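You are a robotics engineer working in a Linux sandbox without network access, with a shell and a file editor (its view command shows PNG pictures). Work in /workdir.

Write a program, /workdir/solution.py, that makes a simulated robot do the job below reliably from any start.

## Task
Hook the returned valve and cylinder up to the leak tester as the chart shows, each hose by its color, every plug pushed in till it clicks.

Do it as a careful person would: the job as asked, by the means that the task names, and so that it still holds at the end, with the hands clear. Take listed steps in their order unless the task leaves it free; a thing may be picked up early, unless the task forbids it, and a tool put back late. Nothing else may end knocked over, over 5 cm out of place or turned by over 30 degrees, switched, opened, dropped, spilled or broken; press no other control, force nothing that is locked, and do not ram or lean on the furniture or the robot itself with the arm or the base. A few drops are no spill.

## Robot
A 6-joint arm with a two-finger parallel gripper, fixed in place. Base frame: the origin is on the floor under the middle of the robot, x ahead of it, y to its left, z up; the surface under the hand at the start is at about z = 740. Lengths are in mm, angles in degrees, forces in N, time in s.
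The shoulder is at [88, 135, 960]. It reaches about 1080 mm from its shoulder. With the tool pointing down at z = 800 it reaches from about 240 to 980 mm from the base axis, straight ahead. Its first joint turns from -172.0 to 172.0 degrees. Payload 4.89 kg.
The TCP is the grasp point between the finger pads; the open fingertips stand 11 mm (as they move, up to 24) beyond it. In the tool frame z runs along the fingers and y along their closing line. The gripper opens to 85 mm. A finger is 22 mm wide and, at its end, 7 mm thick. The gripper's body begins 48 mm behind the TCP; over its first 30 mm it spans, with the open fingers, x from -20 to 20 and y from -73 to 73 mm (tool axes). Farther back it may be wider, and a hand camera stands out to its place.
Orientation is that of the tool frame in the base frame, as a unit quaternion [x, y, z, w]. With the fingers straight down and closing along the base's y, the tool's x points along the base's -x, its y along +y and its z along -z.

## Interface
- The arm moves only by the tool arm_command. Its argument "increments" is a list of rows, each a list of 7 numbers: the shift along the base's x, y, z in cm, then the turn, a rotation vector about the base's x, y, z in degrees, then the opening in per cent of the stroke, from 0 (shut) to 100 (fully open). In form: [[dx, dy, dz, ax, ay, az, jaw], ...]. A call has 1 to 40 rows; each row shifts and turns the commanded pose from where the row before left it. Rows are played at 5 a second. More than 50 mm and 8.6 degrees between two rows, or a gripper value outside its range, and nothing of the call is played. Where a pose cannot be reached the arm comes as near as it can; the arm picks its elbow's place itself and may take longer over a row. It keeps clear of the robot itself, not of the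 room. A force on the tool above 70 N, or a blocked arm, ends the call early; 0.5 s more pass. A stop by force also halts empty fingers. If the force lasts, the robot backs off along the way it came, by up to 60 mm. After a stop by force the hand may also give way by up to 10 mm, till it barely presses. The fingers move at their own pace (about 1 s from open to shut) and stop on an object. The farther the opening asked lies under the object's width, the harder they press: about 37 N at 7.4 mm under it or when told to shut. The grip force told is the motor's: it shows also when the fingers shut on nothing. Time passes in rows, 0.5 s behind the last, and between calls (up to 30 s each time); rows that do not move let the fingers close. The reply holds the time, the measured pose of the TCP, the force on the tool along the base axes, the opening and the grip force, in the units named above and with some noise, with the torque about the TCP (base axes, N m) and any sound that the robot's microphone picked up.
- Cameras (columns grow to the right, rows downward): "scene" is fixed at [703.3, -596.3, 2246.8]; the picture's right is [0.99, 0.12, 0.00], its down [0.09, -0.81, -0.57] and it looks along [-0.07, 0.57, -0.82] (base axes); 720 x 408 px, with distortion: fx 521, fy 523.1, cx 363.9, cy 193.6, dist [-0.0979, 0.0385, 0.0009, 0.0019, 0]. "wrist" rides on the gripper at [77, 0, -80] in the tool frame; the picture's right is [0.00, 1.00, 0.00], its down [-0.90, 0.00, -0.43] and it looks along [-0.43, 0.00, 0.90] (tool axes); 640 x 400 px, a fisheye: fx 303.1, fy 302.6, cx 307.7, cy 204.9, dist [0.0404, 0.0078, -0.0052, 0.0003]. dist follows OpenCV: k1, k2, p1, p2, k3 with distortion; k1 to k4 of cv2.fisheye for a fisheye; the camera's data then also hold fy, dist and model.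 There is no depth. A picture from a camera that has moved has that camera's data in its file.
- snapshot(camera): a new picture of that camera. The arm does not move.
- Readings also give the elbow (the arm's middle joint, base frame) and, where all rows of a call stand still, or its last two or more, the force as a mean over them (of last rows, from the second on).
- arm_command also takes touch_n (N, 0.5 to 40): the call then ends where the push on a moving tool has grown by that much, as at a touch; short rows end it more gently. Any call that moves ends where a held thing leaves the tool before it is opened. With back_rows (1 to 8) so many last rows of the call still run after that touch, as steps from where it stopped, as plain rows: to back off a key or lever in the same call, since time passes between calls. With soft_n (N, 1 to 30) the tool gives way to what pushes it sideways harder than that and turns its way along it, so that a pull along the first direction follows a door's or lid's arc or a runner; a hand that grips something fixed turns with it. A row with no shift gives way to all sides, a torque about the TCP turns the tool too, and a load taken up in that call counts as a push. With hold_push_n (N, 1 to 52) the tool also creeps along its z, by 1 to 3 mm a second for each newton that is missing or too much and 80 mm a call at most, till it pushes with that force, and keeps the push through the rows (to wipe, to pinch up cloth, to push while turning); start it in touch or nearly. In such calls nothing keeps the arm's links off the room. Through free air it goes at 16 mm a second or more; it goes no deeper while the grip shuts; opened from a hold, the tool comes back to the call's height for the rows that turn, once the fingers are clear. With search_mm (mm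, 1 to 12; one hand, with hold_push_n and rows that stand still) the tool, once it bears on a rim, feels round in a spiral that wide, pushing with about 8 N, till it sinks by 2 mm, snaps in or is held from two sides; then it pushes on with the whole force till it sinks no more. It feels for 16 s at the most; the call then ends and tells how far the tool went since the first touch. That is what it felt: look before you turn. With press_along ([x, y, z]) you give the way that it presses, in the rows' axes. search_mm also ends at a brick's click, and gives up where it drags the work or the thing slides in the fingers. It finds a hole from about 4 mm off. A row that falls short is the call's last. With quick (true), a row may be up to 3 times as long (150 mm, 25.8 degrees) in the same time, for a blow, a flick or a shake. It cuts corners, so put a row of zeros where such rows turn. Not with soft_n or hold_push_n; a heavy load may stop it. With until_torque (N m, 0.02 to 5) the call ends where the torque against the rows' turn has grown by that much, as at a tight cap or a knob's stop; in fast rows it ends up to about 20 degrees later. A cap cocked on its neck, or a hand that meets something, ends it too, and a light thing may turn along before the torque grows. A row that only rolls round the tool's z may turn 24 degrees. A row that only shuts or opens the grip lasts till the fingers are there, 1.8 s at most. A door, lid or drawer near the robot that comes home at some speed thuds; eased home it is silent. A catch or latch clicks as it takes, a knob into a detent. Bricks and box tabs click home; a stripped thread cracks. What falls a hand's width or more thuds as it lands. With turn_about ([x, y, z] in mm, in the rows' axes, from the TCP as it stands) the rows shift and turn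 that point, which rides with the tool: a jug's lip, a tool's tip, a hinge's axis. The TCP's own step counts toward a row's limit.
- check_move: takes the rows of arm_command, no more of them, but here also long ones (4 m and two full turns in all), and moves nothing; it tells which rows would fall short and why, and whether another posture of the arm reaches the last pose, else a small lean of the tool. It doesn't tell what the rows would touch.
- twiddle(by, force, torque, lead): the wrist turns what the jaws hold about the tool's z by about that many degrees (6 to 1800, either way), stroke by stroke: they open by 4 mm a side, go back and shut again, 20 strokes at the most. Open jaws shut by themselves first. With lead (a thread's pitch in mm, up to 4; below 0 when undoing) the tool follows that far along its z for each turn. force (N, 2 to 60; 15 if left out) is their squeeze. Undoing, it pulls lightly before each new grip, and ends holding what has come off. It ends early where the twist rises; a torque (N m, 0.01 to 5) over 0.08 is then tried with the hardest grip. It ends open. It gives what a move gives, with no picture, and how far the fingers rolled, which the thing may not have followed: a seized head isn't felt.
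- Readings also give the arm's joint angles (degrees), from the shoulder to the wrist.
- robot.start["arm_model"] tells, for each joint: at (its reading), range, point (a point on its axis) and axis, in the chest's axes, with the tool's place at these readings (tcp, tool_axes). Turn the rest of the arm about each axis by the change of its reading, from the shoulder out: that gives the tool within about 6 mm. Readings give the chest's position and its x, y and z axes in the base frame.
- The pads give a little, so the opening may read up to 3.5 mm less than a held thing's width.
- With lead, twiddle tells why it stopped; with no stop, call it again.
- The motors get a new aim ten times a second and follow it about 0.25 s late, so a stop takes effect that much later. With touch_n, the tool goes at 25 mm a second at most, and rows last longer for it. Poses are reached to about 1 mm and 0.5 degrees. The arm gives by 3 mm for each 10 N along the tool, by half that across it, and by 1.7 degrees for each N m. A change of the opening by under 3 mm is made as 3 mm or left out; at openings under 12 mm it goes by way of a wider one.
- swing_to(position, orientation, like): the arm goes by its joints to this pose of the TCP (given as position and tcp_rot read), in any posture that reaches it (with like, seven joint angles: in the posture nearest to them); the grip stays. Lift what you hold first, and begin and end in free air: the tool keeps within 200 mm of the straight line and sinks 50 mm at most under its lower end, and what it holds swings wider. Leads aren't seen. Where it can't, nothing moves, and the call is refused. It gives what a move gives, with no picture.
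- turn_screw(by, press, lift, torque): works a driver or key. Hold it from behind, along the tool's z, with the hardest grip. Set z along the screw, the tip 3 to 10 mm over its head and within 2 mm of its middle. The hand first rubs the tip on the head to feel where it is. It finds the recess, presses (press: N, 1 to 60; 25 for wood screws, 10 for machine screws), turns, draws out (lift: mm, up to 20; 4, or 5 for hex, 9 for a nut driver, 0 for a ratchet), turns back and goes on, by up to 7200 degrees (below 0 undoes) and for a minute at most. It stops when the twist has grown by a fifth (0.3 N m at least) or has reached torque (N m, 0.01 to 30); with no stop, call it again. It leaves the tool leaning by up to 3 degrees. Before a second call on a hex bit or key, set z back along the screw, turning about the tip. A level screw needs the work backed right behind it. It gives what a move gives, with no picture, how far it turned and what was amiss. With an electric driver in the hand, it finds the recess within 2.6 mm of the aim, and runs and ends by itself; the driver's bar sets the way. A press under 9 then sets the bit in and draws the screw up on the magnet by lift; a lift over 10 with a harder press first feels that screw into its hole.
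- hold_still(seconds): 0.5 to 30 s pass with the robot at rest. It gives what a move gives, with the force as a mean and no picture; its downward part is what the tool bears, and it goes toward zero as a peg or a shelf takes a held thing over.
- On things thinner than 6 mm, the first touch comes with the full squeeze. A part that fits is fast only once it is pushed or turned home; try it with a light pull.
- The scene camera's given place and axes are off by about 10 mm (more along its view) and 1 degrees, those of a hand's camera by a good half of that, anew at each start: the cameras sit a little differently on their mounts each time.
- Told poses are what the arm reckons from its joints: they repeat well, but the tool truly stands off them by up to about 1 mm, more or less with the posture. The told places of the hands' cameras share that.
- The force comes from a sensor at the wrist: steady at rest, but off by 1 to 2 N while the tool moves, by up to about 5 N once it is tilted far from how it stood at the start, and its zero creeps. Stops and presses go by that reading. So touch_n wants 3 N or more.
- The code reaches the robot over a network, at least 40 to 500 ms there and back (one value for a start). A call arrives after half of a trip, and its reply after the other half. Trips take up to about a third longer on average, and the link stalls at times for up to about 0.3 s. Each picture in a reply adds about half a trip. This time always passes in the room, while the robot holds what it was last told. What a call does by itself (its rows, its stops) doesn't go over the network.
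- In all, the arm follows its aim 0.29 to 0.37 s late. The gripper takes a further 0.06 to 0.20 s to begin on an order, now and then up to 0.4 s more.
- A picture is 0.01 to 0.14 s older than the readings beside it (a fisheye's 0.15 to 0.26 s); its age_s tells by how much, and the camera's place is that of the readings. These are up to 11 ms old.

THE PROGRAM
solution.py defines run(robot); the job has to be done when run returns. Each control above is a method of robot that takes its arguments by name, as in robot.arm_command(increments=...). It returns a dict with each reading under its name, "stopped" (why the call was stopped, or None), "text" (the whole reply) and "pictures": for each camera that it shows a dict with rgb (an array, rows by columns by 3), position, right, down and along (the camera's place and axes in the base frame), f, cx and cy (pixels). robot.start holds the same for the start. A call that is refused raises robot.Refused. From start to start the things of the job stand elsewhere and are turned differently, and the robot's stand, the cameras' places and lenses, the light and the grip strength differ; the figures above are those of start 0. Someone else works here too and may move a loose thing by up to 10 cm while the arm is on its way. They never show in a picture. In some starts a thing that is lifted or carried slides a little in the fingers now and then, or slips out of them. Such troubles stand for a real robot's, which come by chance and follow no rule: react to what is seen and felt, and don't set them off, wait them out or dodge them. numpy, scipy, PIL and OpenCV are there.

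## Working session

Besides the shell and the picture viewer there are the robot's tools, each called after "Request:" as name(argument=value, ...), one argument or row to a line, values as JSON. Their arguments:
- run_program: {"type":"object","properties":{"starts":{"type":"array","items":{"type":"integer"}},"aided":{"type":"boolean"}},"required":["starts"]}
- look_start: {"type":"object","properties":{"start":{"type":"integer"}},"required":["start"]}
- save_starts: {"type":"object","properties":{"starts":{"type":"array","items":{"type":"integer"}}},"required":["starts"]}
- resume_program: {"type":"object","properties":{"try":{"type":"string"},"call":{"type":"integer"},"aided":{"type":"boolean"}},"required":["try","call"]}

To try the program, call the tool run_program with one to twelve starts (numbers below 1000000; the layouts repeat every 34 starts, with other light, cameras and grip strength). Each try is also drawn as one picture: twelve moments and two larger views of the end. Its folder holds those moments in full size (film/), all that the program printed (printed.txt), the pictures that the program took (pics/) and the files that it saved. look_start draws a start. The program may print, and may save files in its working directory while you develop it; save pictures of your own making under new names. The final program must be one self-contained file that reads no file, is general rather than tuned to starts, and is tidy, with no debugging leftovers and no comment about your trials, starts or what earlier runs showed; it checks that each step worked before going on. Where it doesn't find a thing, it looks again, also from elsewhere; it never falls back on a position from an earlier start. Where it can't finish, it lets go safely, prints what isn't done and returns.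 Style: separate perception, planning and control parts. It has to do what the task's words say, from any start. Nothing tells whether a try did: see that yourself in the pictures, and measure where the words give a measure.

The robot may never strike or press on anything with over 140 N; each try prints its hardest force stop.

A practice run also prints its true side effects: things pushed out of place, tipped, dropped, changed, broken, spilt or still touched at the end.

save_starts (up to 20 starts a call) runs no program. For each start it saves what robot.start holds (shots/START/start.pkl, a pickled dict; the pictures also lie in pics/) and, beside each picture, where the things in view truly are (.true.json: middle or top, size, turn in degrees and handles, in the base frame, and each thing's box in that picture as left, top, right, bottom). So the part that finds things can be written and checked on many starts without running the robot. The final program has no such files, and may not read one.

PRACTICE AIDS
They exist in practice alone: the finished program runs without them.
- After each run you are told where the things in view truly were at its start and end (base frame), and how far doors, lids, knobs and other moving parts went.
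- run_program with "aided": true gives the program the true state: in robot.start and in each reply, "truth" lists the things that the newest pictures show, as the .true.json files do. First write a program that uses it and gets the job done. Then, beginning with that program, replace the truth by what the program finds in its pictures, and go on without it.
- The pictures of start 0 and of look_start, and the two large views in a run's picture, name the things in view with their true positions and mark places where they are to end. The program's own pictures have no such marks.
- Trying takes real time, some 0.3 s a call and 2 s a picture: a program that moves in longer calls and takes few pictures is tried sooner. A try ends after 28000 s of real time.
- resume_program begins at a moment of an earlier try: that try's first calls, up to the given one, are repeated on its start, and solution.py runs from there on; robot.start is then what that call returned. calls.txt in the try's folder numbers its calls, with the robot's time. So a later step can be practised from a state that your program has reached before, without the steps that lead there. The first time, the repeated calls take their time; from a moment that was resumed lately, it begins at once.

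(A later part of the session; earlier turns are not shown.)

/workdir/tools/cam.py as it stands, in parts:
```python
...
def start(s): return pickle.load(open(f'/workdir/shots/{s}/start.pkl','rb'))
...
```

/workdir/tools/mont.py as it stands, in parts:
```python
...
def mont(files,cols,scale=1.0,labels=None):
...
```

View /workdir/v/a.png

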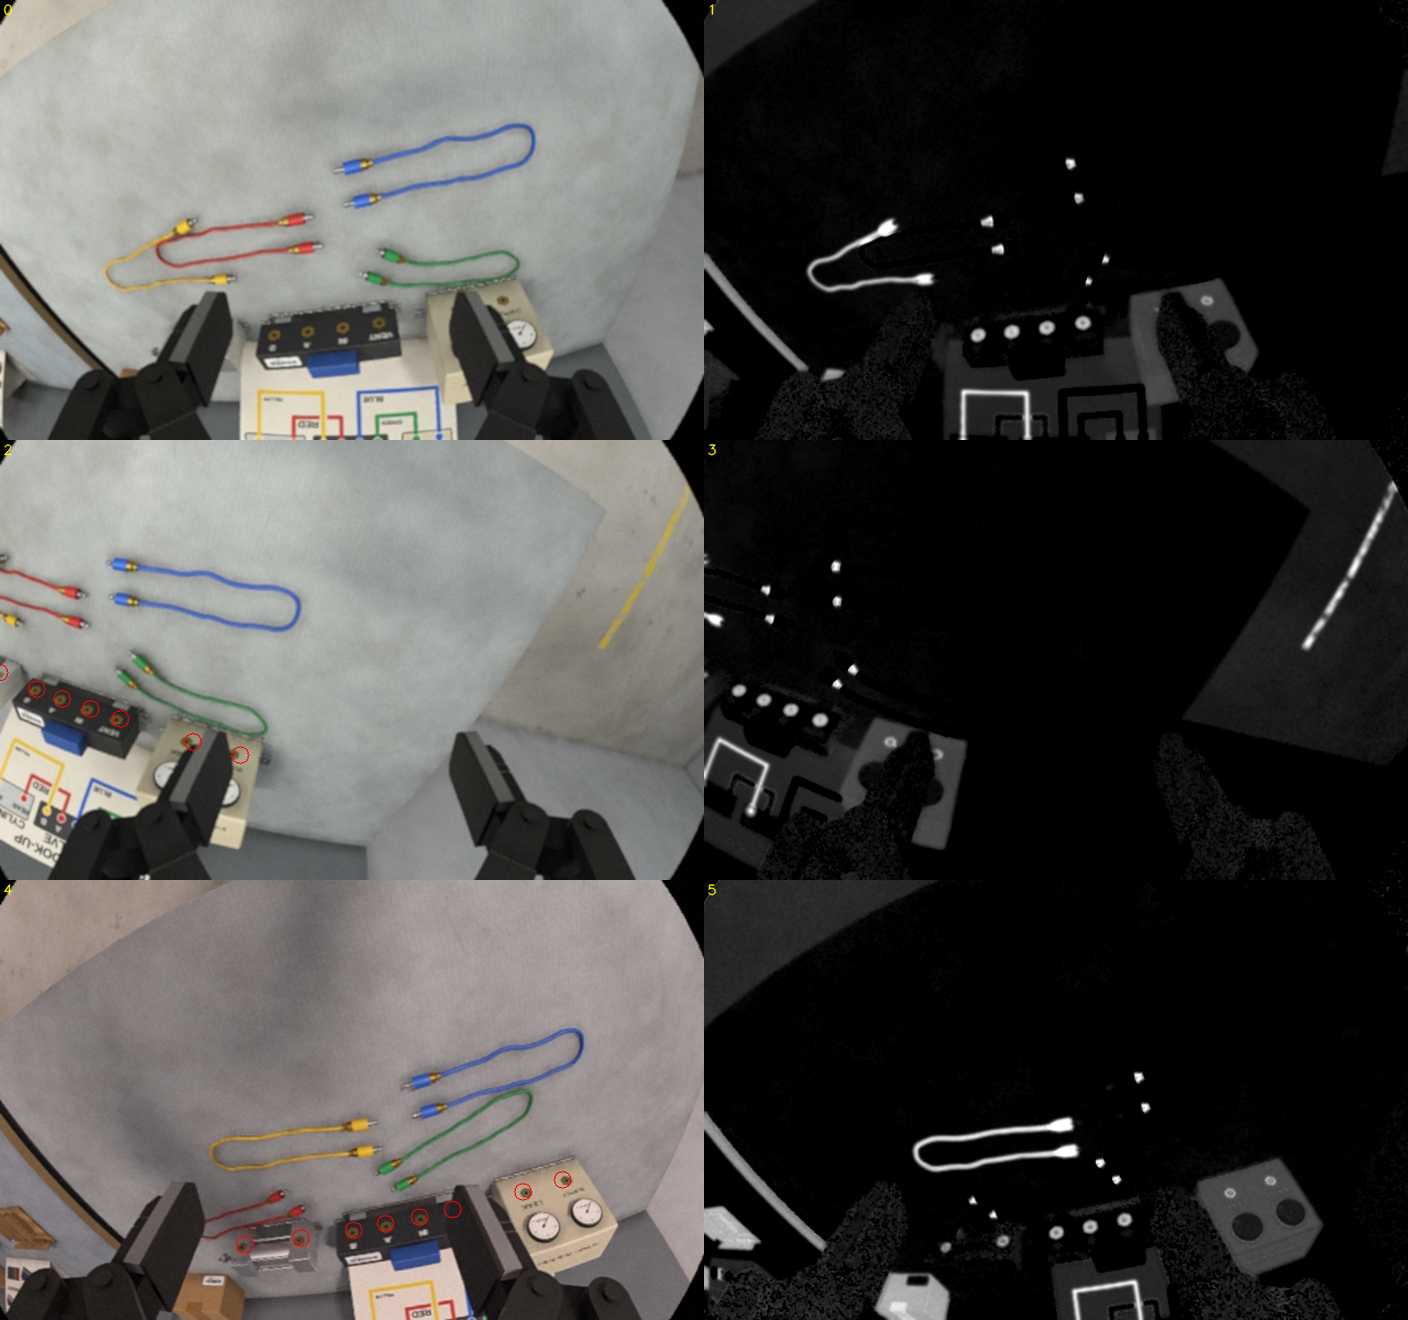

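```bash
cd /workdir && ls -la . src dev tools runs | head -100 && cat src/*.py
```

```text
.:
total 60
drwxr-xr-x 10 agent agent  4096 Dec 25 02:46 .
drwxr-xr-x 22 root  root   4096 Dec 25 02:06 ..
drwxr-xr-x  2 agent agent  4096 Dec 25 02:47 dev
drwxr-xr-x  2 agent agent  4096 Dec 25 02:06 pics
drwxr-xr-x 24 agent agent  4096 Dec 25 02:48 runs
drwxr-xr-x 42 agent agent  4096 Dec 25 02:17 shots
-rw-r--r--  1 agent agent 17513 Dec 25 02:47 solution.py
drwxr-xr-x  2 agent agent  4096 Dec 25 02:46 src
drwxr-xr-x  3 agent agent  4096 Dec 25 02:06 start0
drwxr-xr-x  2 agent agent  4096 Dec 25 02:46 tools
drwxr-xr-x  2 agent agent  4096 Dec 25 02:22 v

dev:
total 16
drwxr-xr-x  2 agent agent 4096 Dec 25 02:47 .
drwxr-xr-x 10 agent agent 4096 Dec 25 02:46 ..
-rw-r--r--  1 agent agent 1989 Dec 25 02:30 base.py
-rw-r--r--  1 agent agent 2188 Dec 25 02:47 survey_test.py

runs:
total 96
drwxr-xr-x 24 agent agent 4096 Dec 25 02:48 .
drwxr-xr-x 10 agent agent 4096 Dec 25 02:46 ..
drwxr-xr-x  3 agent agent 4096 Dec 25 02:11 002_start1
drwxr-xr-x  4 agent agent 4096 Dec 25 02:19 004_start2
drwxr-xr-x  4 agent agent 4096 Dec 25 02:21 005_start2
drwxr-xr-x  4 agent agent 4096 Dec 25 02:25 006_start2
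drwxr-xr-x  4 agent agent 4096 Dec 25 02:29 007_start2
drwxr-xr-x  4 agent agent 4096 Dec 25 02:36 008_start2
drwxr-xr-x  4 agent agent 4096 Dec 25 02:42 009_start2
drwxr-xr-x  4 agent agent 4096 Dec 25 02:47 010_start0
drwxr-xr-x  4 agent agent 4096 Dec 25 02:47 010_start19
drwxr-xr-x  4 agent agent 4096 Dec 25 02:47 010_start24
drwxr-xr-x  4 agent agent 4096 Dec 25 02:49 011_start1
drwxr-xr-x  4 agent agent 4096 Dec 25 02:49 011_start11
drwxr-xr-x  4 agent agent 4096 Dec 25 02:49 011_start12
drwxr-xr-x  4 agent agent 4096 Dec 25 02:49 011_start18
drwxr-xr-x  4 agent agent 4096 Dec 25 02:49 011_start20
drwxr-xr-x  4 agent agent 4096 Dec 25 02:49 011_start21
drwxr-xr-x  4 agent agent 4096 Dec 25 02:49 011_start23
drwxr-xr-x  4 agent agent 4096 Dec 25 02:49 011_start26
drwxr-xr-x  4 agent agent 4096 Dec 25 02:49 011_start29
drwxr-xr-x  4 agent agent 4096 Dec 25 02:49 011_start32
drwxr-xr-x  4 agent agent 4096 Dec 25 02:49 011_start33
drwxr-xr-x  4 agent agent 4096 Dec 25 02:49 011_start7

src:
total 28
drwxr-xr-x  2 agent agent 4096 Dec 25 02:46 .
drwxr-xr-x 10 agent agent 4096 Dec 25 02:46 ..
-rw-r--r--  1 agent agent 3262 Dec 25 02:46 00_head.py
-rw-r--r--  1 agent agent 3723 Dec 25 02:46 10_camera.py
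-rw-r--r--  1 agent agent 5663 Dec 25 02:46 20_station.py
-rw-r--r--  1 agent agent 2677 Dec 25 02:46 60_arm.py

tools:
total 24
drwxr-xr-x  2 agent agent 4096 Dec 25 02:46 .
drwxr-xr-x 10 agent agent 4096 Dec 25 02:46 ..
-rw-r--r--  1 agent agent 1768 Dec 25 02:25 ba0.py
-rw-r--r--  1 agent agent 2135 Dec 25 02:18 cam.py
-rw-r--r--  1 agent agent  597 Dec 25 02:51 load.py
-rw-r--r--  1 agent agent  808 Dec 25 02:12 mont.py
"""Hook the valve and the cylinder up to the leak tester with four colour-coded hoses.

Lengths are in mm, angles in degrees, forces in N.  The station frame has its origin on the
bench under the middle of the valve's port row, x into the devices, y to the left and z up.
"""
from dataclasses import dataclass, replace
from itertools import combinations, product

import cv2
import numpy as np
from scipy import ndimage
from scipy.optimize import least_squares, minimize
from scipy.spatial import cKDTree
from scipy.spatial.transform import Rotation

# ======================================================================================
# The job and the equipment
# ======================================================================================

CHART = {
    "green": ("LEAK", "VENT"),
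    "blue": ("SUPPLY", "IN"),
    "red": ("A", "REAR"),
    "yellow": ("B", "NOSE"),
}
PORT_Y = {"SUPPLY": 300, "LEAK": 220, "VENT": 90, "IN": 30,
          "A": -30, "B": -90, "REAR": -190, "NOSE": -310}
PORT_HEIGHT = 50.0
BENCH_Z = 740.0
UP = np.array([0.0, 0.0, 1.0])


# ======================================================================================
# Geometry
# ======================================================================================

def direction(heading, pitch=0.0):
    h, p = np.radians([heading, pitch])
    return np.array([np.cos(h) * np.cos(p), np.sin(h) * np.cos(p), np.sin(p)])


def heading_of(vector):
    return float(np.degrees(np.arctan2(vector[1], vector[0])))


def wrap(angle):
    return (angle + 180.0) % 360.0 - 180.0


def unit(vectors):
    return vectors / np.maximum(np.linalg.norm(vectors, axis=-1, keepdims=True), 1e-9)


@dataclass(frozen=True)
class Pose:
    """A tool pose.  The fingers point down, leaning by `lean` towards `heading`, and close
    across it; the camera trails behind.  `roll` turns the tool about the heading."""
    position: np.ndarray
    heading: float
    lean: float = 0.0
    roll: float = 0.0

    @property
    def axes(self):
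        turn = Rotation.from_euler("ZXY", [self.heading, self.roll, 180.0 - self.lean], degrees=True)
        return turn.as_matrix()

    def shifted(self, shift):
        return replace(self, position=self.position + shift)

    def towards(self, other, share):
        pairs = zip(vars(self).values(), vars(other).values())
        return Pose(*(a + (b - a) * share for a, b in pairs))

    @staticmethod
    def of(position, axes, near_heading):
        heading, roll, rest = Rotation.from_matrix(axes).as_euler("ZXY", degrees=True)
        return Pose(np.array(position, float), near_heading + wrap(heading - near_heading),
                    wrap(180.0 - rest), roll)


@dataclass(frozen=True)
class Station:
    """The row of tester, valve and cylinder, as it stands in the base frame."""
    origin: np.ndarray
    heading: float

    @property
    def axes(self):
        return Rotation.from_euler("z", self.heading, degrees=True).as_matrix()

    def to_base(self, points):
        return self.origin + np.asarray(points, float) @ self.axes.T

    def to_local(self, points):
        return (np.asarray(points, float) - self.origin) @ self.axes

    def port(self, name):
        return self.to_base([0.0, PORT_Y[name], PORT_HEIGHT])


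# ======================================================================================
# Perception: pictures
# ======================================================================================

class View:
    """One picture, with the lens and the place it was taken from."""

    def __init__(self, picture, position=None, axes=None):
        self.picture = picture
        self.position = np.array(picture["position"] if position is None else position, float)
        self.axes = self.told_axes(picture) if axes is None else axes
        self.focal = np.array([picture["f"], picture.get("fy", picture["f"])])
        self.centre = np.array([picture["cx"], picture["cy"]])

    @staticmethod
    def told_axes(picture):
        return np.column_stack([picture["right"], picture["down"], picture["along"]]).astype(float)

    def project(self, points):
        """Pixels of base-frame points, for an array of any shape."""
        x, y, z = np.moveaxis((points - self.position) @ self.axes, -1, 0)
        k = self.picture.get("dist", np.zeros(5))
        if self.picture.get("model") == "fisheye":
            radius = np.maximum(np.hypot(x, y), 1e-9)
            angle = np.minimum(np.arctan2(radius, z), 1.5)
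            scale = angle * np.polyval([k[3], k[2], k[1], k[0], 1.0], angle ** 2) / radius
            u, v = x * scale, y * scale
        else:
            x, y = x / np.maximum(z, 1.0), y / np.maximum(z, 1.0)
            r2 = x * x + y * y
            scale = np.polyval([k[4], k[1], k[0], 1.0], np.minimum(r2, 1.0))
            u = x * scale + 2 * k[2] * x * y + k[3] * (r2 + 2 * x * x)
            v = y * scale + 2 * k[3] * x * y + k[2] * (r2 + 2 * y * y)
        return np.stack([u, v], axis=-1) * self.focal + self.centre

    def shows(self, points, margin=0.0):
        size = np.array(self.picture["rgb"].shape[1::-1])
        pixels = self.project(points)
        return np.all((pixels >= margin) & (pixels <= size - 1 - margin), axis=-1)

    def sample(self, image, points):
        """The values of `image` where a 2-d grid of points appears in it."""
        pixels = self.project(points).astype(np.float32)
        return cv2.remap(image, pixels[..., 0], pixels[..., 1], cv2.INTER_LINEAR)


def plane_grid(centre, across, along, half_across, half_along, step):
    """Points of a plane: columns run along `across`, rows along `along`."""
    a = np.arange(-half_across, half_across + step / 2, step)
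    b = np.arange(-half_along, half_along + step / 2, step)
    return centre + a[None, :, None] * across + b[:, None, None] * along


def balanced(picture):
    """The picture in floats with its colour cast taken out; the bench is grey."""
    rgb = picture["rgb"].astype(np.float32)
    sample = rgb[::4, ::4].reshape(-1, 3)
    top, low = sample.max(axis=1), sample.min(axis=1)
    grey = sample[(top > 60) & (top < 250) & (low > 0.7 * top)]
    if len(grey) > 200:
        rgb /= np.median(grey / grey.mean(axis=1, keepdims=True), axis=0)
    return cv2.GaussianBlur(rgb, (0, 0), 0.6)


def hue_and_saturation(rgb):
    hue = cv2.cvtColor(rgb, cv2.COLOR_RGB2HSV)[..., 0]
    top = rgb.max(axis=2)
    return hue, (top - rgb.min(axis=2)) / (top + 15.0)


def ramp(values, zero, one):
    return np.clip((values - zero) / (one - zero), 0.0, 1.0)


def brassiness(rgb):
    hue, saturation = hue_and_saturation(rgb)
    return saturation * ramp(np.abs(wrap(hue - 40.0)), 35.0, 20.0)


def peaks(response, least, spacing):
    """Rows and columns of the local maxima of a map, strongest first."""
    rows, cols = np.nonzero((response >= ndimage.maximum_filter(response, spacing)) & (response > least))
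    order = np.argsort(-response[rows, cols])
    return rows[order], cols[order]


# ======================================================================================
# Perception: the station and the camera's seat
# ======================================================================================

def guess_work_heading(pictures):
    """The direction from the robot in which vivid red and green things lie on the bench."""
    grid = plane_grid(np.array([0.0, 0.0, BENCH_Z]), np.eye(3)[0], np.eye(3)[1], 950, 950, 3.0)
    radius = np.linalg.norm(grid[..., :2], axis=2)
    total = np.zeros(3)
    for picture in pictures.values():
        hue, saturation = hue_and_saturation(balanced(picture))
        for wanted in (0.0, 135.0):
            vivid = ((saturation > 0.4) & (np.abs(wrap(hue - wanted)) < 20)).astype(np.float32)
            seen = (View(picture).sample(vivid, grid) > 0.5) & (radius > 350) & (radius < 950)
            if seen.sum() > 20:
                total += unit(np.median(grid[seen], axis=0) * [1, 1, 0])
    return heading_of(total) if total.any() else None


def find_station_roughly(view):
    """Fit the row of ports to the small round brass spots in a wide picture."""
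    step = 2.5
    centre = np.append(view.position[:2] + 250 * unit(view.axes[:2, 1]), BENCH_Z + PORT_HEIGHT)
    grid = plane_grid(centre, np.eye(3)[0], np.eye(3)[1], 650, 650, step)
    brass = view.sample(brassiness(balanced(view.picture)), grid)
    sigma = 8.0 / step
    xx, yy, xy = (ndimage.gaussian_filter(brass, sigma, order) for order in ((0, 2), (2, 0), (1, 1)))
    roundness = (-(xx + yy) / 2 - np.hypot((xx - yy) / 2, xy)) * sigma ** 2
    rows, cols = peaks(roundness, 0.008, 9)
    spots = grid[rows[:50], cols[:50], :2]
    if len(spots) < 5:
        return None
    tree, offsets = cKDTree(spots), np.array(list(PORT_Y.values()), float)
    best_score, best = 0.0, None
    for a, b in product(spots, spots):
        gap = np.linalg.norm(a - b)
        left = unit(a - b)
        ahead = np.array([left[1], -left[0]])
        if gap < 100 or ahead @ (a - view.position[:2]) < 0:
            continue
        for ya, yb in combinations(offsets, 2):
            if abs(gap / (ya - yb) - 1) < 0.04:
                stride = (a - b) / (ya - yb)
                misses = tree.query(a + (offsets - ya)[:, None] * stride)[0]
                score = np.exp(-(misses / 7.0) ** 2).sum()
                if score > best_score:
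                    best_score = score
                    best = Station(np.append(a - ya * stride, BENCH_Z), heading_of(ahead))
    return best if best_score > 4.3 else None


PORT_STEP = 0.5


def port_template():
    """A port seen squarely: a hexagonal brass ring."""
    grid = plane_grid(np.zeros(2), *np.eye(2), 13, 13, PORT_STEP)
    size = np.max([np.abs(grid @ direction(angle)[:2]) for angle in (0, 60, 120)], axis=0)
    ring = ramp(size, 10.2, 9.7) * ramp(size, 4.8, 5.3)
    return cv2.GaussianBlur(ring.astype(np.float32), (0, 0), 0.7 / PORT_STEP)


def find_ports(view, station, reach):
    """Pixels of the open ports that a picture shows within `reach` of their expected places."""
    ahead, left = station.axes[:, 0], station.axes[:, 1]
    brass, template, found = brassiness(balanced(view.picture)), port_template(), {}
    for name in PORT_Y:
        port = station.port(name)
        sight = port - view.position
        if not view.shows(port, 20) or np.linalg.norm(sight) > 400 or unit(sight) @ ahead < 0.45:
            continue
        patch = view.sample(brass, plane_grid(port, left, UP, 13 + reach, 13 + reach, PORT_STEP))
        match = cv2.matchTemplate(patch, template, cv2.TM_CCOEFF_NORMED)
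        row, col = np.unravel_index(np.argmax(match), match.shape)
        if match[row, col] < 0.85 or not 0 < min(row, col) <= max(row, col) < len(match) - 1:
            continue
        lines = match[row, col - 1:col + 2], match[row - 1:row + 2, col]
        fine = [(a - c) / (2 * (a - 2 * b + c)) for a, b, c in lines]
        across, up = (np.array([col, row]) + fine) * PORT_STEP - reach
        found[name] = view.project(port + across * left + up * UP)
    return found


class CameraSeat:
    """Where the wrist camera sits on the tool, with a correction to what is told."""

    def __init__(self, offset, axes, correction=(0.0,) * 6):
        self.told = offset, axes
        self.correction = np.array(correction)
        self.offset = offset + axes @ self.correction[:3]
        self.turn = Rotation.from_rotvec(self.correction[3:], degrees=True).as_matrix()

    def corrected(self, correction):
        return CameraSeat(*self.told, correction)

    def view(self, picture, tcp):
        axes = View.told_axes(picture)
        return View(picture, tcp + axes @ self.told[1].T @ self.offset, axes @ self.turn)


def fit_station(seat, station, sightings):
    """Adjust the camera's seat and the station together to ports seen from several poses.

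    `sightings` holds (picture, TCP position, {port: pixel}).  Returns both and the
    median miss in pixels."""
    def unpack(v):
        return seat.corrected(v[:6]), Station(v[6:9], v[9])

    def misses(v):
        trial_seat, trial = unpack(v)
        return np.array([trial_seat.view(picture, tcp).project(trial.port(name)) - pixel
                         for picture, tcp, found in sightings for name, pixel in found.items()])

    def residuals(v):
        return np.concatenate([misses(v).ravel() / 0.4, v[:3] / 8.0, v[3:6] / 1.0, [(v[8] - BENCH_Z) / 5.0]])

    start = np.concatenate([seat.correction, station.origin, [station.heading]])
    solution = least_squares(residuals, start, loss="soft_l1").x
    return *unpack(solution), float(np.median(np.linalg.norm(misses(solution), axis=1)))


# ======================================================================================
# Control: the arm
# ======================================================================================

class Arm:
    """Moves the tool through poses and keeps the latest readings."""

    STROKE = 85.0

    def __init__(self, robot):
        self.robot = robot
        self.opening = self.STROKE
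        self.sounds = []
        self._read(robot.start)
        self.aim = Pose.of(self.position, self.axes, 0.0)
        picture = robot.start["pictures"]["wrist"]
        self.seat = CameraSeat((picture["position"] - self.position) @ self.axes,
                               self.axes.T @ View.told_axes(picture))

    def _read(self, reply):
        self.position = np.array(reply["position"], float)
        self.axes = Rotation.from_quat(reply["tcp_rot"]).as_matrix()
        self.joints = np.array(reply["joint angles"], float)
        self.force = np.array(reply.get("mean force", reply["wrist_force"]), float)
        self.width = reply["grip_width"]
        self.stopped = reply["stopped"]
        if reply.get("heard"):
            self.sounds.append(str(reply["heard"]))

    def move(self, *poses, step=35.0, turn=8.0, rest=0, **options):
        """Go through `poses` and stand still for `rest` rows.  False if stopped on the way."""
        path = [self.aim]
        for pose in poses:
            start = path[-1]
            angle = np.linalg.norm([pose.heading - start.heading,
                                    abs(pose.lean - start.lean) + abs(pose.roll - start.roll)])
            count = int(np.ceil(max(np.linalg.norm(pose.position - start.position) / step, angle / turn)))
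            path += [start.towards(pose, (i + 1) / count) for i in range(count)]
        path += [path[-1]] * rest
        jaw = 100.0 * self.opening / self.STROKE
        for first in range(0, len(path) - 1, 40):
            part = path[first:first + 41]
            rows = [[*((b.position - a.position) / 10).tolist(),
                     *Rotation.from_matrix(b.axes @ a.axes.T).as_rotvec(degrees=True).tolist(), jaw]
                    for a, b in zip(part, part[1:])]
            self._read(self.robot.arm_command(increments=rows, **options))
            self.aim = part[-1]
            if self.stopped:
                self.aim = Pose.of(self.position, self.axes, self.aim.heading)
                return False
        return True

    def set_opening(self, opening):
        self.opening = opening
        self.move(rest=1)

    def look(self):
        picture = self.robot.snapshot(camera="wrist")["pictures"]["wrist"]
        return self.seat.view(picture, self.position)
```

```bash
cd /workdir && cat dev/survey_test.py && cat tools/load.py tools/mont.py tools/cam.py
```

```text
import pickle
def run(robot):
    arm=Arm(robot); log=[]
    snap=robot.snapshot
    def look(tag):
        r=robot.snapshot(camera='wrist'); p=r['pictures']['wrist']
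        log.append(dict(tag=tag,picture=p,tcp=arm.position,axes=arm.axes,truth=r.get('truth'),width=arm.width,joints=arm.joints))
        return arm.seat.view(p,arm.position)
    g=guess_work_heading(robot.start['pictures'])
    st=None
    for d in (0,30,-30,60,-60):
        h=g+d
        arm.move(Pose(direction(h)*520+UP*1060,h,10),rest=2)
        st=find_station_roughly(look('wide'))
        if st: break
    if d: print("guess",d)
    sight=[]; reach=25
    for y,x,z,h in ((30,-170,200,0),(310,-130,150,-25),(190,-130,150,30),(40,-120,140,-35),(-60,-120,140,35),(-190,-120,140,-30),(-290,-130,150,25)):
        arm.move(Pose(st.to_base([x,y,z]),st.heading+h,15),rest=3)
        v=look('port'); f=find_ports(v,st,reach); sight.append((v.picture,arm.position,f))
        if sum(len(s[2]) for s in sight)>=3:
            arm.seat,st,miss=fit_station(arm.seat,st,sight); reach=12

    print(arm.seat.correction.round(1),st.origin.round(1),round(st.heading,2),round(miss,2),sum(len(s[2]) for s in sight))
    for y in (-130,130):
        arm.move(Pose(st.to_base([-120,y,240]),st.heading,-10),rest=2); look('over')
    T=[t for t in log[-1]['truth']+log[-2]['truth']]
    rng=np.random.default_rng(int(abs(st.origin[0])*100))
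    for c in rng.permutation(list(CHART))[:2]:
        P=[np.array(t['centre']) for t in T if t['name']==c+' hose plug']; H=[np.array(t['corners']) for t in T if t['name']==c+' air hose']
        if not P or not H: continue
        p=min(P,key=lambda q:st.to_local(q)[0])
        if st.to_local(p)[0]>-85: continue
        e=H[0][np.argmin(abs(np.linalg.norm(H[0]-p,axis=1)-23))]; h=st.heading+wrap(heading_of(p-e)-st.heading)
        if abs(h-st.heading)>110: continue
        arm.move(Pose(p+UP*200,h,0),Pose(p+UP*120+direction(h)*40,h,0),rest=2); look('top')
        arm.move(Pose(p+UP*100-direction(h)*10,h,25),rest=2); look('pre')
        arm.move(Pose(p+UP*200,h,0))
    pickle.dump(dict(log=log,seat=(arm.seat.told,arm.seat.correction),st=(st.origin,st.heading)),open('log.pkl','wb'))
import glob,pickle,sys
src=''.join(open(f).read() for f in sorted(glob.glob('/workdir/src/*.py')))
exec(compile(src,'src','exec'))
sys.path.insert(0,'/workdir/tools');from mont import mont
def survey_logs():
    for d in sorted(glob.glob('/workdir/runs/01[01]_*')):
        L=pickle.load(open(d+'/log.pkl','rb'));st=Station(*L['st']);c=L['seat'][1].copy()
        seat=CameraSeat(*L['seat'][0],c)
        if 'start26' not in d:
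            sight=[(e['picture'],e['tcp'],find_ports(seat.view(e['picture'],e['tcp']),st,12)) for e in L['log'] if e['tag']=='port']
            yield d,L,st,seat,sight
import sys,cv2,numpy as np
def mont(files,cols,scale=1.0,labels=None):
    ims=[cv2.imread(f) if isinstance(f,str) else f for f in files]
    ims=[cv2.resize(i,None,fx=scale,fy=scale,interpolation=cv2.INTER_CUBIC if scale>1 else cv2.INTER_AREA) for i in ims]
    h=max(i.shape[0] for i in ims);w=max(i.shape[1] for i in ims)
    rows=(len(ims)+cols-1)//cols
    o=np.zeros((h*rows,w*cols,3),np.uint8)
    for k,i in enumerate(ims):
        i=i.copy()
        l=labels[k] if labels else (files[k][-28:] if isinstance(files[k],str) else str(k))
        cv2.putText(i,str(l),(3,14),0,0.45,(0,255,255),1,cv2.LINE_AA)
        o[k//cols*h:k//cols*h+i.shape[0],k%cols*w:k%cols*w+i.shape[1]]=i
    return o
if __name__=='__main__':
    cv2.imwrite(sys.argv[1],mont(sys.argv[4:],int(sys.argv[2]),float(sys.argv[3])))
import numpy as np, cv2, pickle, json
from scipy.spatial.transform import Rotation as Rot
def axes(p): return np.array([p['right'],p['down'],p['along']],float).T
def project(p,X):
    X=np.atleast_2d(np.asarray(X,float)); c=(X-np.asarray(p['position']))@axes(p)
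    d=p['dist']
    if p['model']=='fisheye':
        r=np.hypot(c[:,0],c[:,1]); t=np.arctan2(r,c[:,2]); t2=t*t
        s=t*(1+t2*(d[0]+t2*(d[1]+t2*(d[2]+t2*d[3]))))/np.maximum(r,1e-9)
        x,y=c[:,0]*s,c[:,1]*s
    else:
        a,b=c[:,0]/c[:,2],c[:,1]/c[:,2]; r2=a*a+b*b; k=1+r2*(d[0]+r2*(d[1]+r2*d[4]))
        x=a*k+2*d[2]*a*b+d[3]*(r2+2*a*a); y=b*k+d[2]*(r2+2*b*b)+2*d[3]*a*b
    return np.c_[p['f']*x+p['cx'],p['fy']*y+p['cy']]
def rays(p,uv):
    uv=np.atleast_2d(np.asarray(uv,float)); K=np.array([[p['f'],0,p['cx']],[0,p['fy'],p['cy']],[0,0,1]])
    if p['model']=='fisheye':
        x=(uv[:,0]-p['cx'])/p['f'];y=(uv[:,1]-p['cy'])/p['fy'];r=np.hypot(x,y);t=r.copy();d=p['dist']
        for _ in range(10):
            t2=t*t;t=r/(1+t2*(d[0]+t2*(d[1]+t2*(d[2]+t2*d[3]))))
        s=np.sin(t)/np.maximum(r,1e-9);c=np.c_[x*s,y*s,np.cos(t)]
    else:
        n=cv2.undistortPoints(uv.reshape(-1,1,2),K,np.array(p['dist'],float)).reshape(-1,2);c=np.c_[n,np.ones(len(n))];c/=np.linalg.norm(c,axis=1)[:,None]
    return c@axes(p).T
def onplane(p,uv,z):
    r=rays(p,uv);o=np.asarray(p['position']);return o+r*((z-o[2])/r[:,2])[:,None]
def tri(obs):
    A=np.zeros((3,3));b=np.zeros(3)
    for p,uv in obs:
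        r=rays(p,uv)[0];M=np.eye(3)-np.outer(r,r);A+=M;b+=M@np.asarray(p['position'])
    return np.linalg.solve(A,b)
def start(s): return pickle.load(open(f'/workdir/shots/{s}/start.pkl','rb'))
def crop(rgb,x0,y0,x1,y1,k,step=10):
    im=cv2.resize(rgb[y0:y1,x0:x1,::-1].copy(),None,fx=k,fy=k,interpolation=cv2.INTER_CUBIC)
    for x in range(-(-x0//step)*step,x1,step):
        X=int((x-x0+.5)*k);cv2.line(im,(X,0),(X,6),(0,255,255));cv2.putText(im,str(x),(X-10,18),0,.35,(0,255,255))
    for y in range(-(-y0//step)*step,y1,step):
        Y=int((y-y0+.5)*k);cv2.line(im,(0,Y),(6,Y),(0,255,255));cv2.putText(im,str(y),(8,Y+4),0,.35,(0,255,255))
    return im
```

View /workdir/start0/pics/000_scene.png

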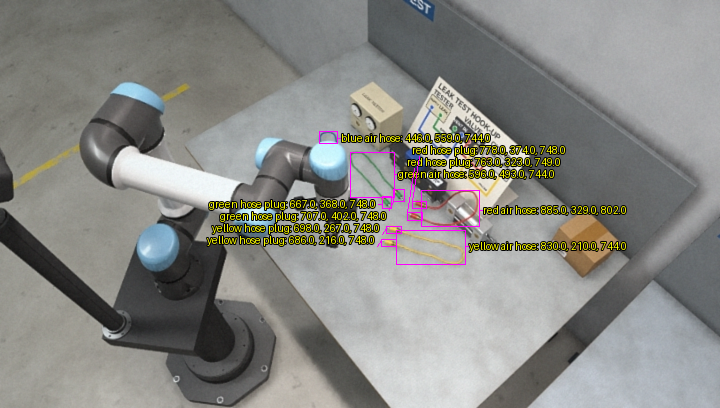

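```bash
cd /workdir && cat > /tmp/a.py <<'E'
exec(open('tools/load.py').read())
ims=[];lab=[]
for d in ['runs/011_start1','runs/011_start12','runs/011_start32']:
    L=pickle.load(open(d+'/log.pkl','rb'))
    for e in L['log']:
        if e['tag'] in('over','top','pre'):
            ims.append(e['picture']['rgb'][...,::-1].copy());lab.append(d[-8:]+e['tag'])
cv2.imwrite('v/a.png',mont(ims[:12],3,0.9,lab))
print(L['log'][-1]['truth'])
print(pickle.load(open('shots/0/start.pkl','rb'))['arm_model'])
E
python3 /tmp/a.py
```

```text
[{'name': 'blue air hose', 'centre': [425.0, 522.0, 745.0], 'corners': [[403.0, 618.0, 743.0], [362.0, 602.0, 743.0], [450.0, 402.0, 748.0], [493.0, 425.0, 750.0]], 'top_z': 751.0}, {'name': 'blue hose plug', 'centre': [460.0, 381.0, 748.0], 'size': [17.0, 17.0, 50.0], 'yaw': 62.0, 'tilt': 90, 'foot_top_z': [740.0, 757.0]}, {'name': 'blue hose plug', 'centre': [501.0, 403.0, 749.0], 'size': [17.0, 17.0, 50.0], 'yaw': -46.0, 'tilt': 86, 'foot_top_z': [739.0, 760.0]}, {'name': 'green air hose', 'centre': [540.0, 380.0, 744.0], 'corners': [[640.0, 312.0, 748.0], [495.0, 461.0, 743.0], [458.0, 442.0, 743.0], [603.0, 276.0, 748.0]], 'top_z': 748.0}, {'name': 'green hose plug', 'centre': [618.0, 259.0, 748.0], 'size': [17.0, 17.0, 50.0], 'yaw': 179.0, 'tilt': 90, 'foot_top_z': [740.0, 757.0]}, {'name': 'green hose plug', 'centre': [656.0, 295.0, 748.0], 'size': [17.0, 17.0, 50.0], 'yaw': -171.0, 'tilt': 90, 'foot_top_z': [740.0, 757.0]}, {'name': 'red air hose', 'centre': [870.0, 134.0, 744.0], 'corners': [[960.0, 78.0, 743.0], [800.0, 234.0, 748.0], [765.0, 195.0, 748.0], [934.0, 52.0, 743.0]], 'top_z': 748.0}, {'name': 'red hose plug', 'centre': [748.0, 211.0, 748.0], 'size': [17.0, 17.0, 50.0], 'yaw': -164.0, 'tilt': 90, 'foot_top_z': [740.0, 757.0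]}, {'name': 'red hose plug', 'centre': [783.0, 249.0, 748.0], 'size': [17.0, 17.0, 50.0], 'yaw': 66.0, 'tilt': 90, 'foot_top_z': [740.0, 757.0]}, {'name': 'yellow air hose', 'centre': [782.0, 53.0, 744.0], 'corners': [[869.0, 14.0, 743.0], [709.0, 150.0, 748.0], [675.0, 110.0, 748.0], [842.0, -24.0, 743.0]], 'top_z': 748.0}, {'name': 'yellow hose plug', 'centre': [658.0, 125.0, 748.0], 'size': [17.0, 17.0, 50.0], 'yaw': -165.0, 'tilt': 90, 'foot_top_z': [740.0, 757.0]}, {'name': 'yellow hose plug', 'centre': [692.0, 165.0, 748.0], 'size': [17.0, 17.0, 50.0], 'yaw': 179.0, 'tilt': 90, 'foot_top_z': [740.0, 757.0]}, {'name': 'hook-up chart', 'centre': [912.0, 467.0, 873.0], 'size': [420.0, 193.0, 265.0], 'yaw': -49.0, 'tilt': 0, 'foot_top_z': [740.0, 1006.0]}]
{'at': [-11.5, -1.31, 0.0, 92.49, 91.25, 90.04, -11.55], 'range': [[-170.0, 170.0], [-95.0, 112.0], [0.0, 0.0], [2.0, 164.0], [-66.0, 273.0], [-170.0, 170.0], [-175.0, 175.0]], 'point': [[60.0, 0.0, 0.0], [87.5, 135.2, 0.0], [87.5, 135.2, 0.0], [51.9, 8.8, 424.9], [435.9, -69.3, 416.8], [461.2, 55.1, 416.8], [559.3, 35.1, 316.9]], 'axis': [[0.0, 0.0, 1.0], [0.1993, 0.9799, 0.0], [0.0, 0.0, 0.0], [0.1993, 0.9799, 0.0], [-0.1993, -0.9799, 0.0], [-0.9799, 0.1993, -0.0012], [0.0011, -0.0009, -1.0]], 'slides': [False, False, False, False, False, False, False], 'tcp': [559.5, 35.0, 174.9], 'tool_axes': [[-1.0, -0.0009, -0.0011], [-0.0009, 1.0, -0.0009], [0.0011, -0.0009, -1.0]]}
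```

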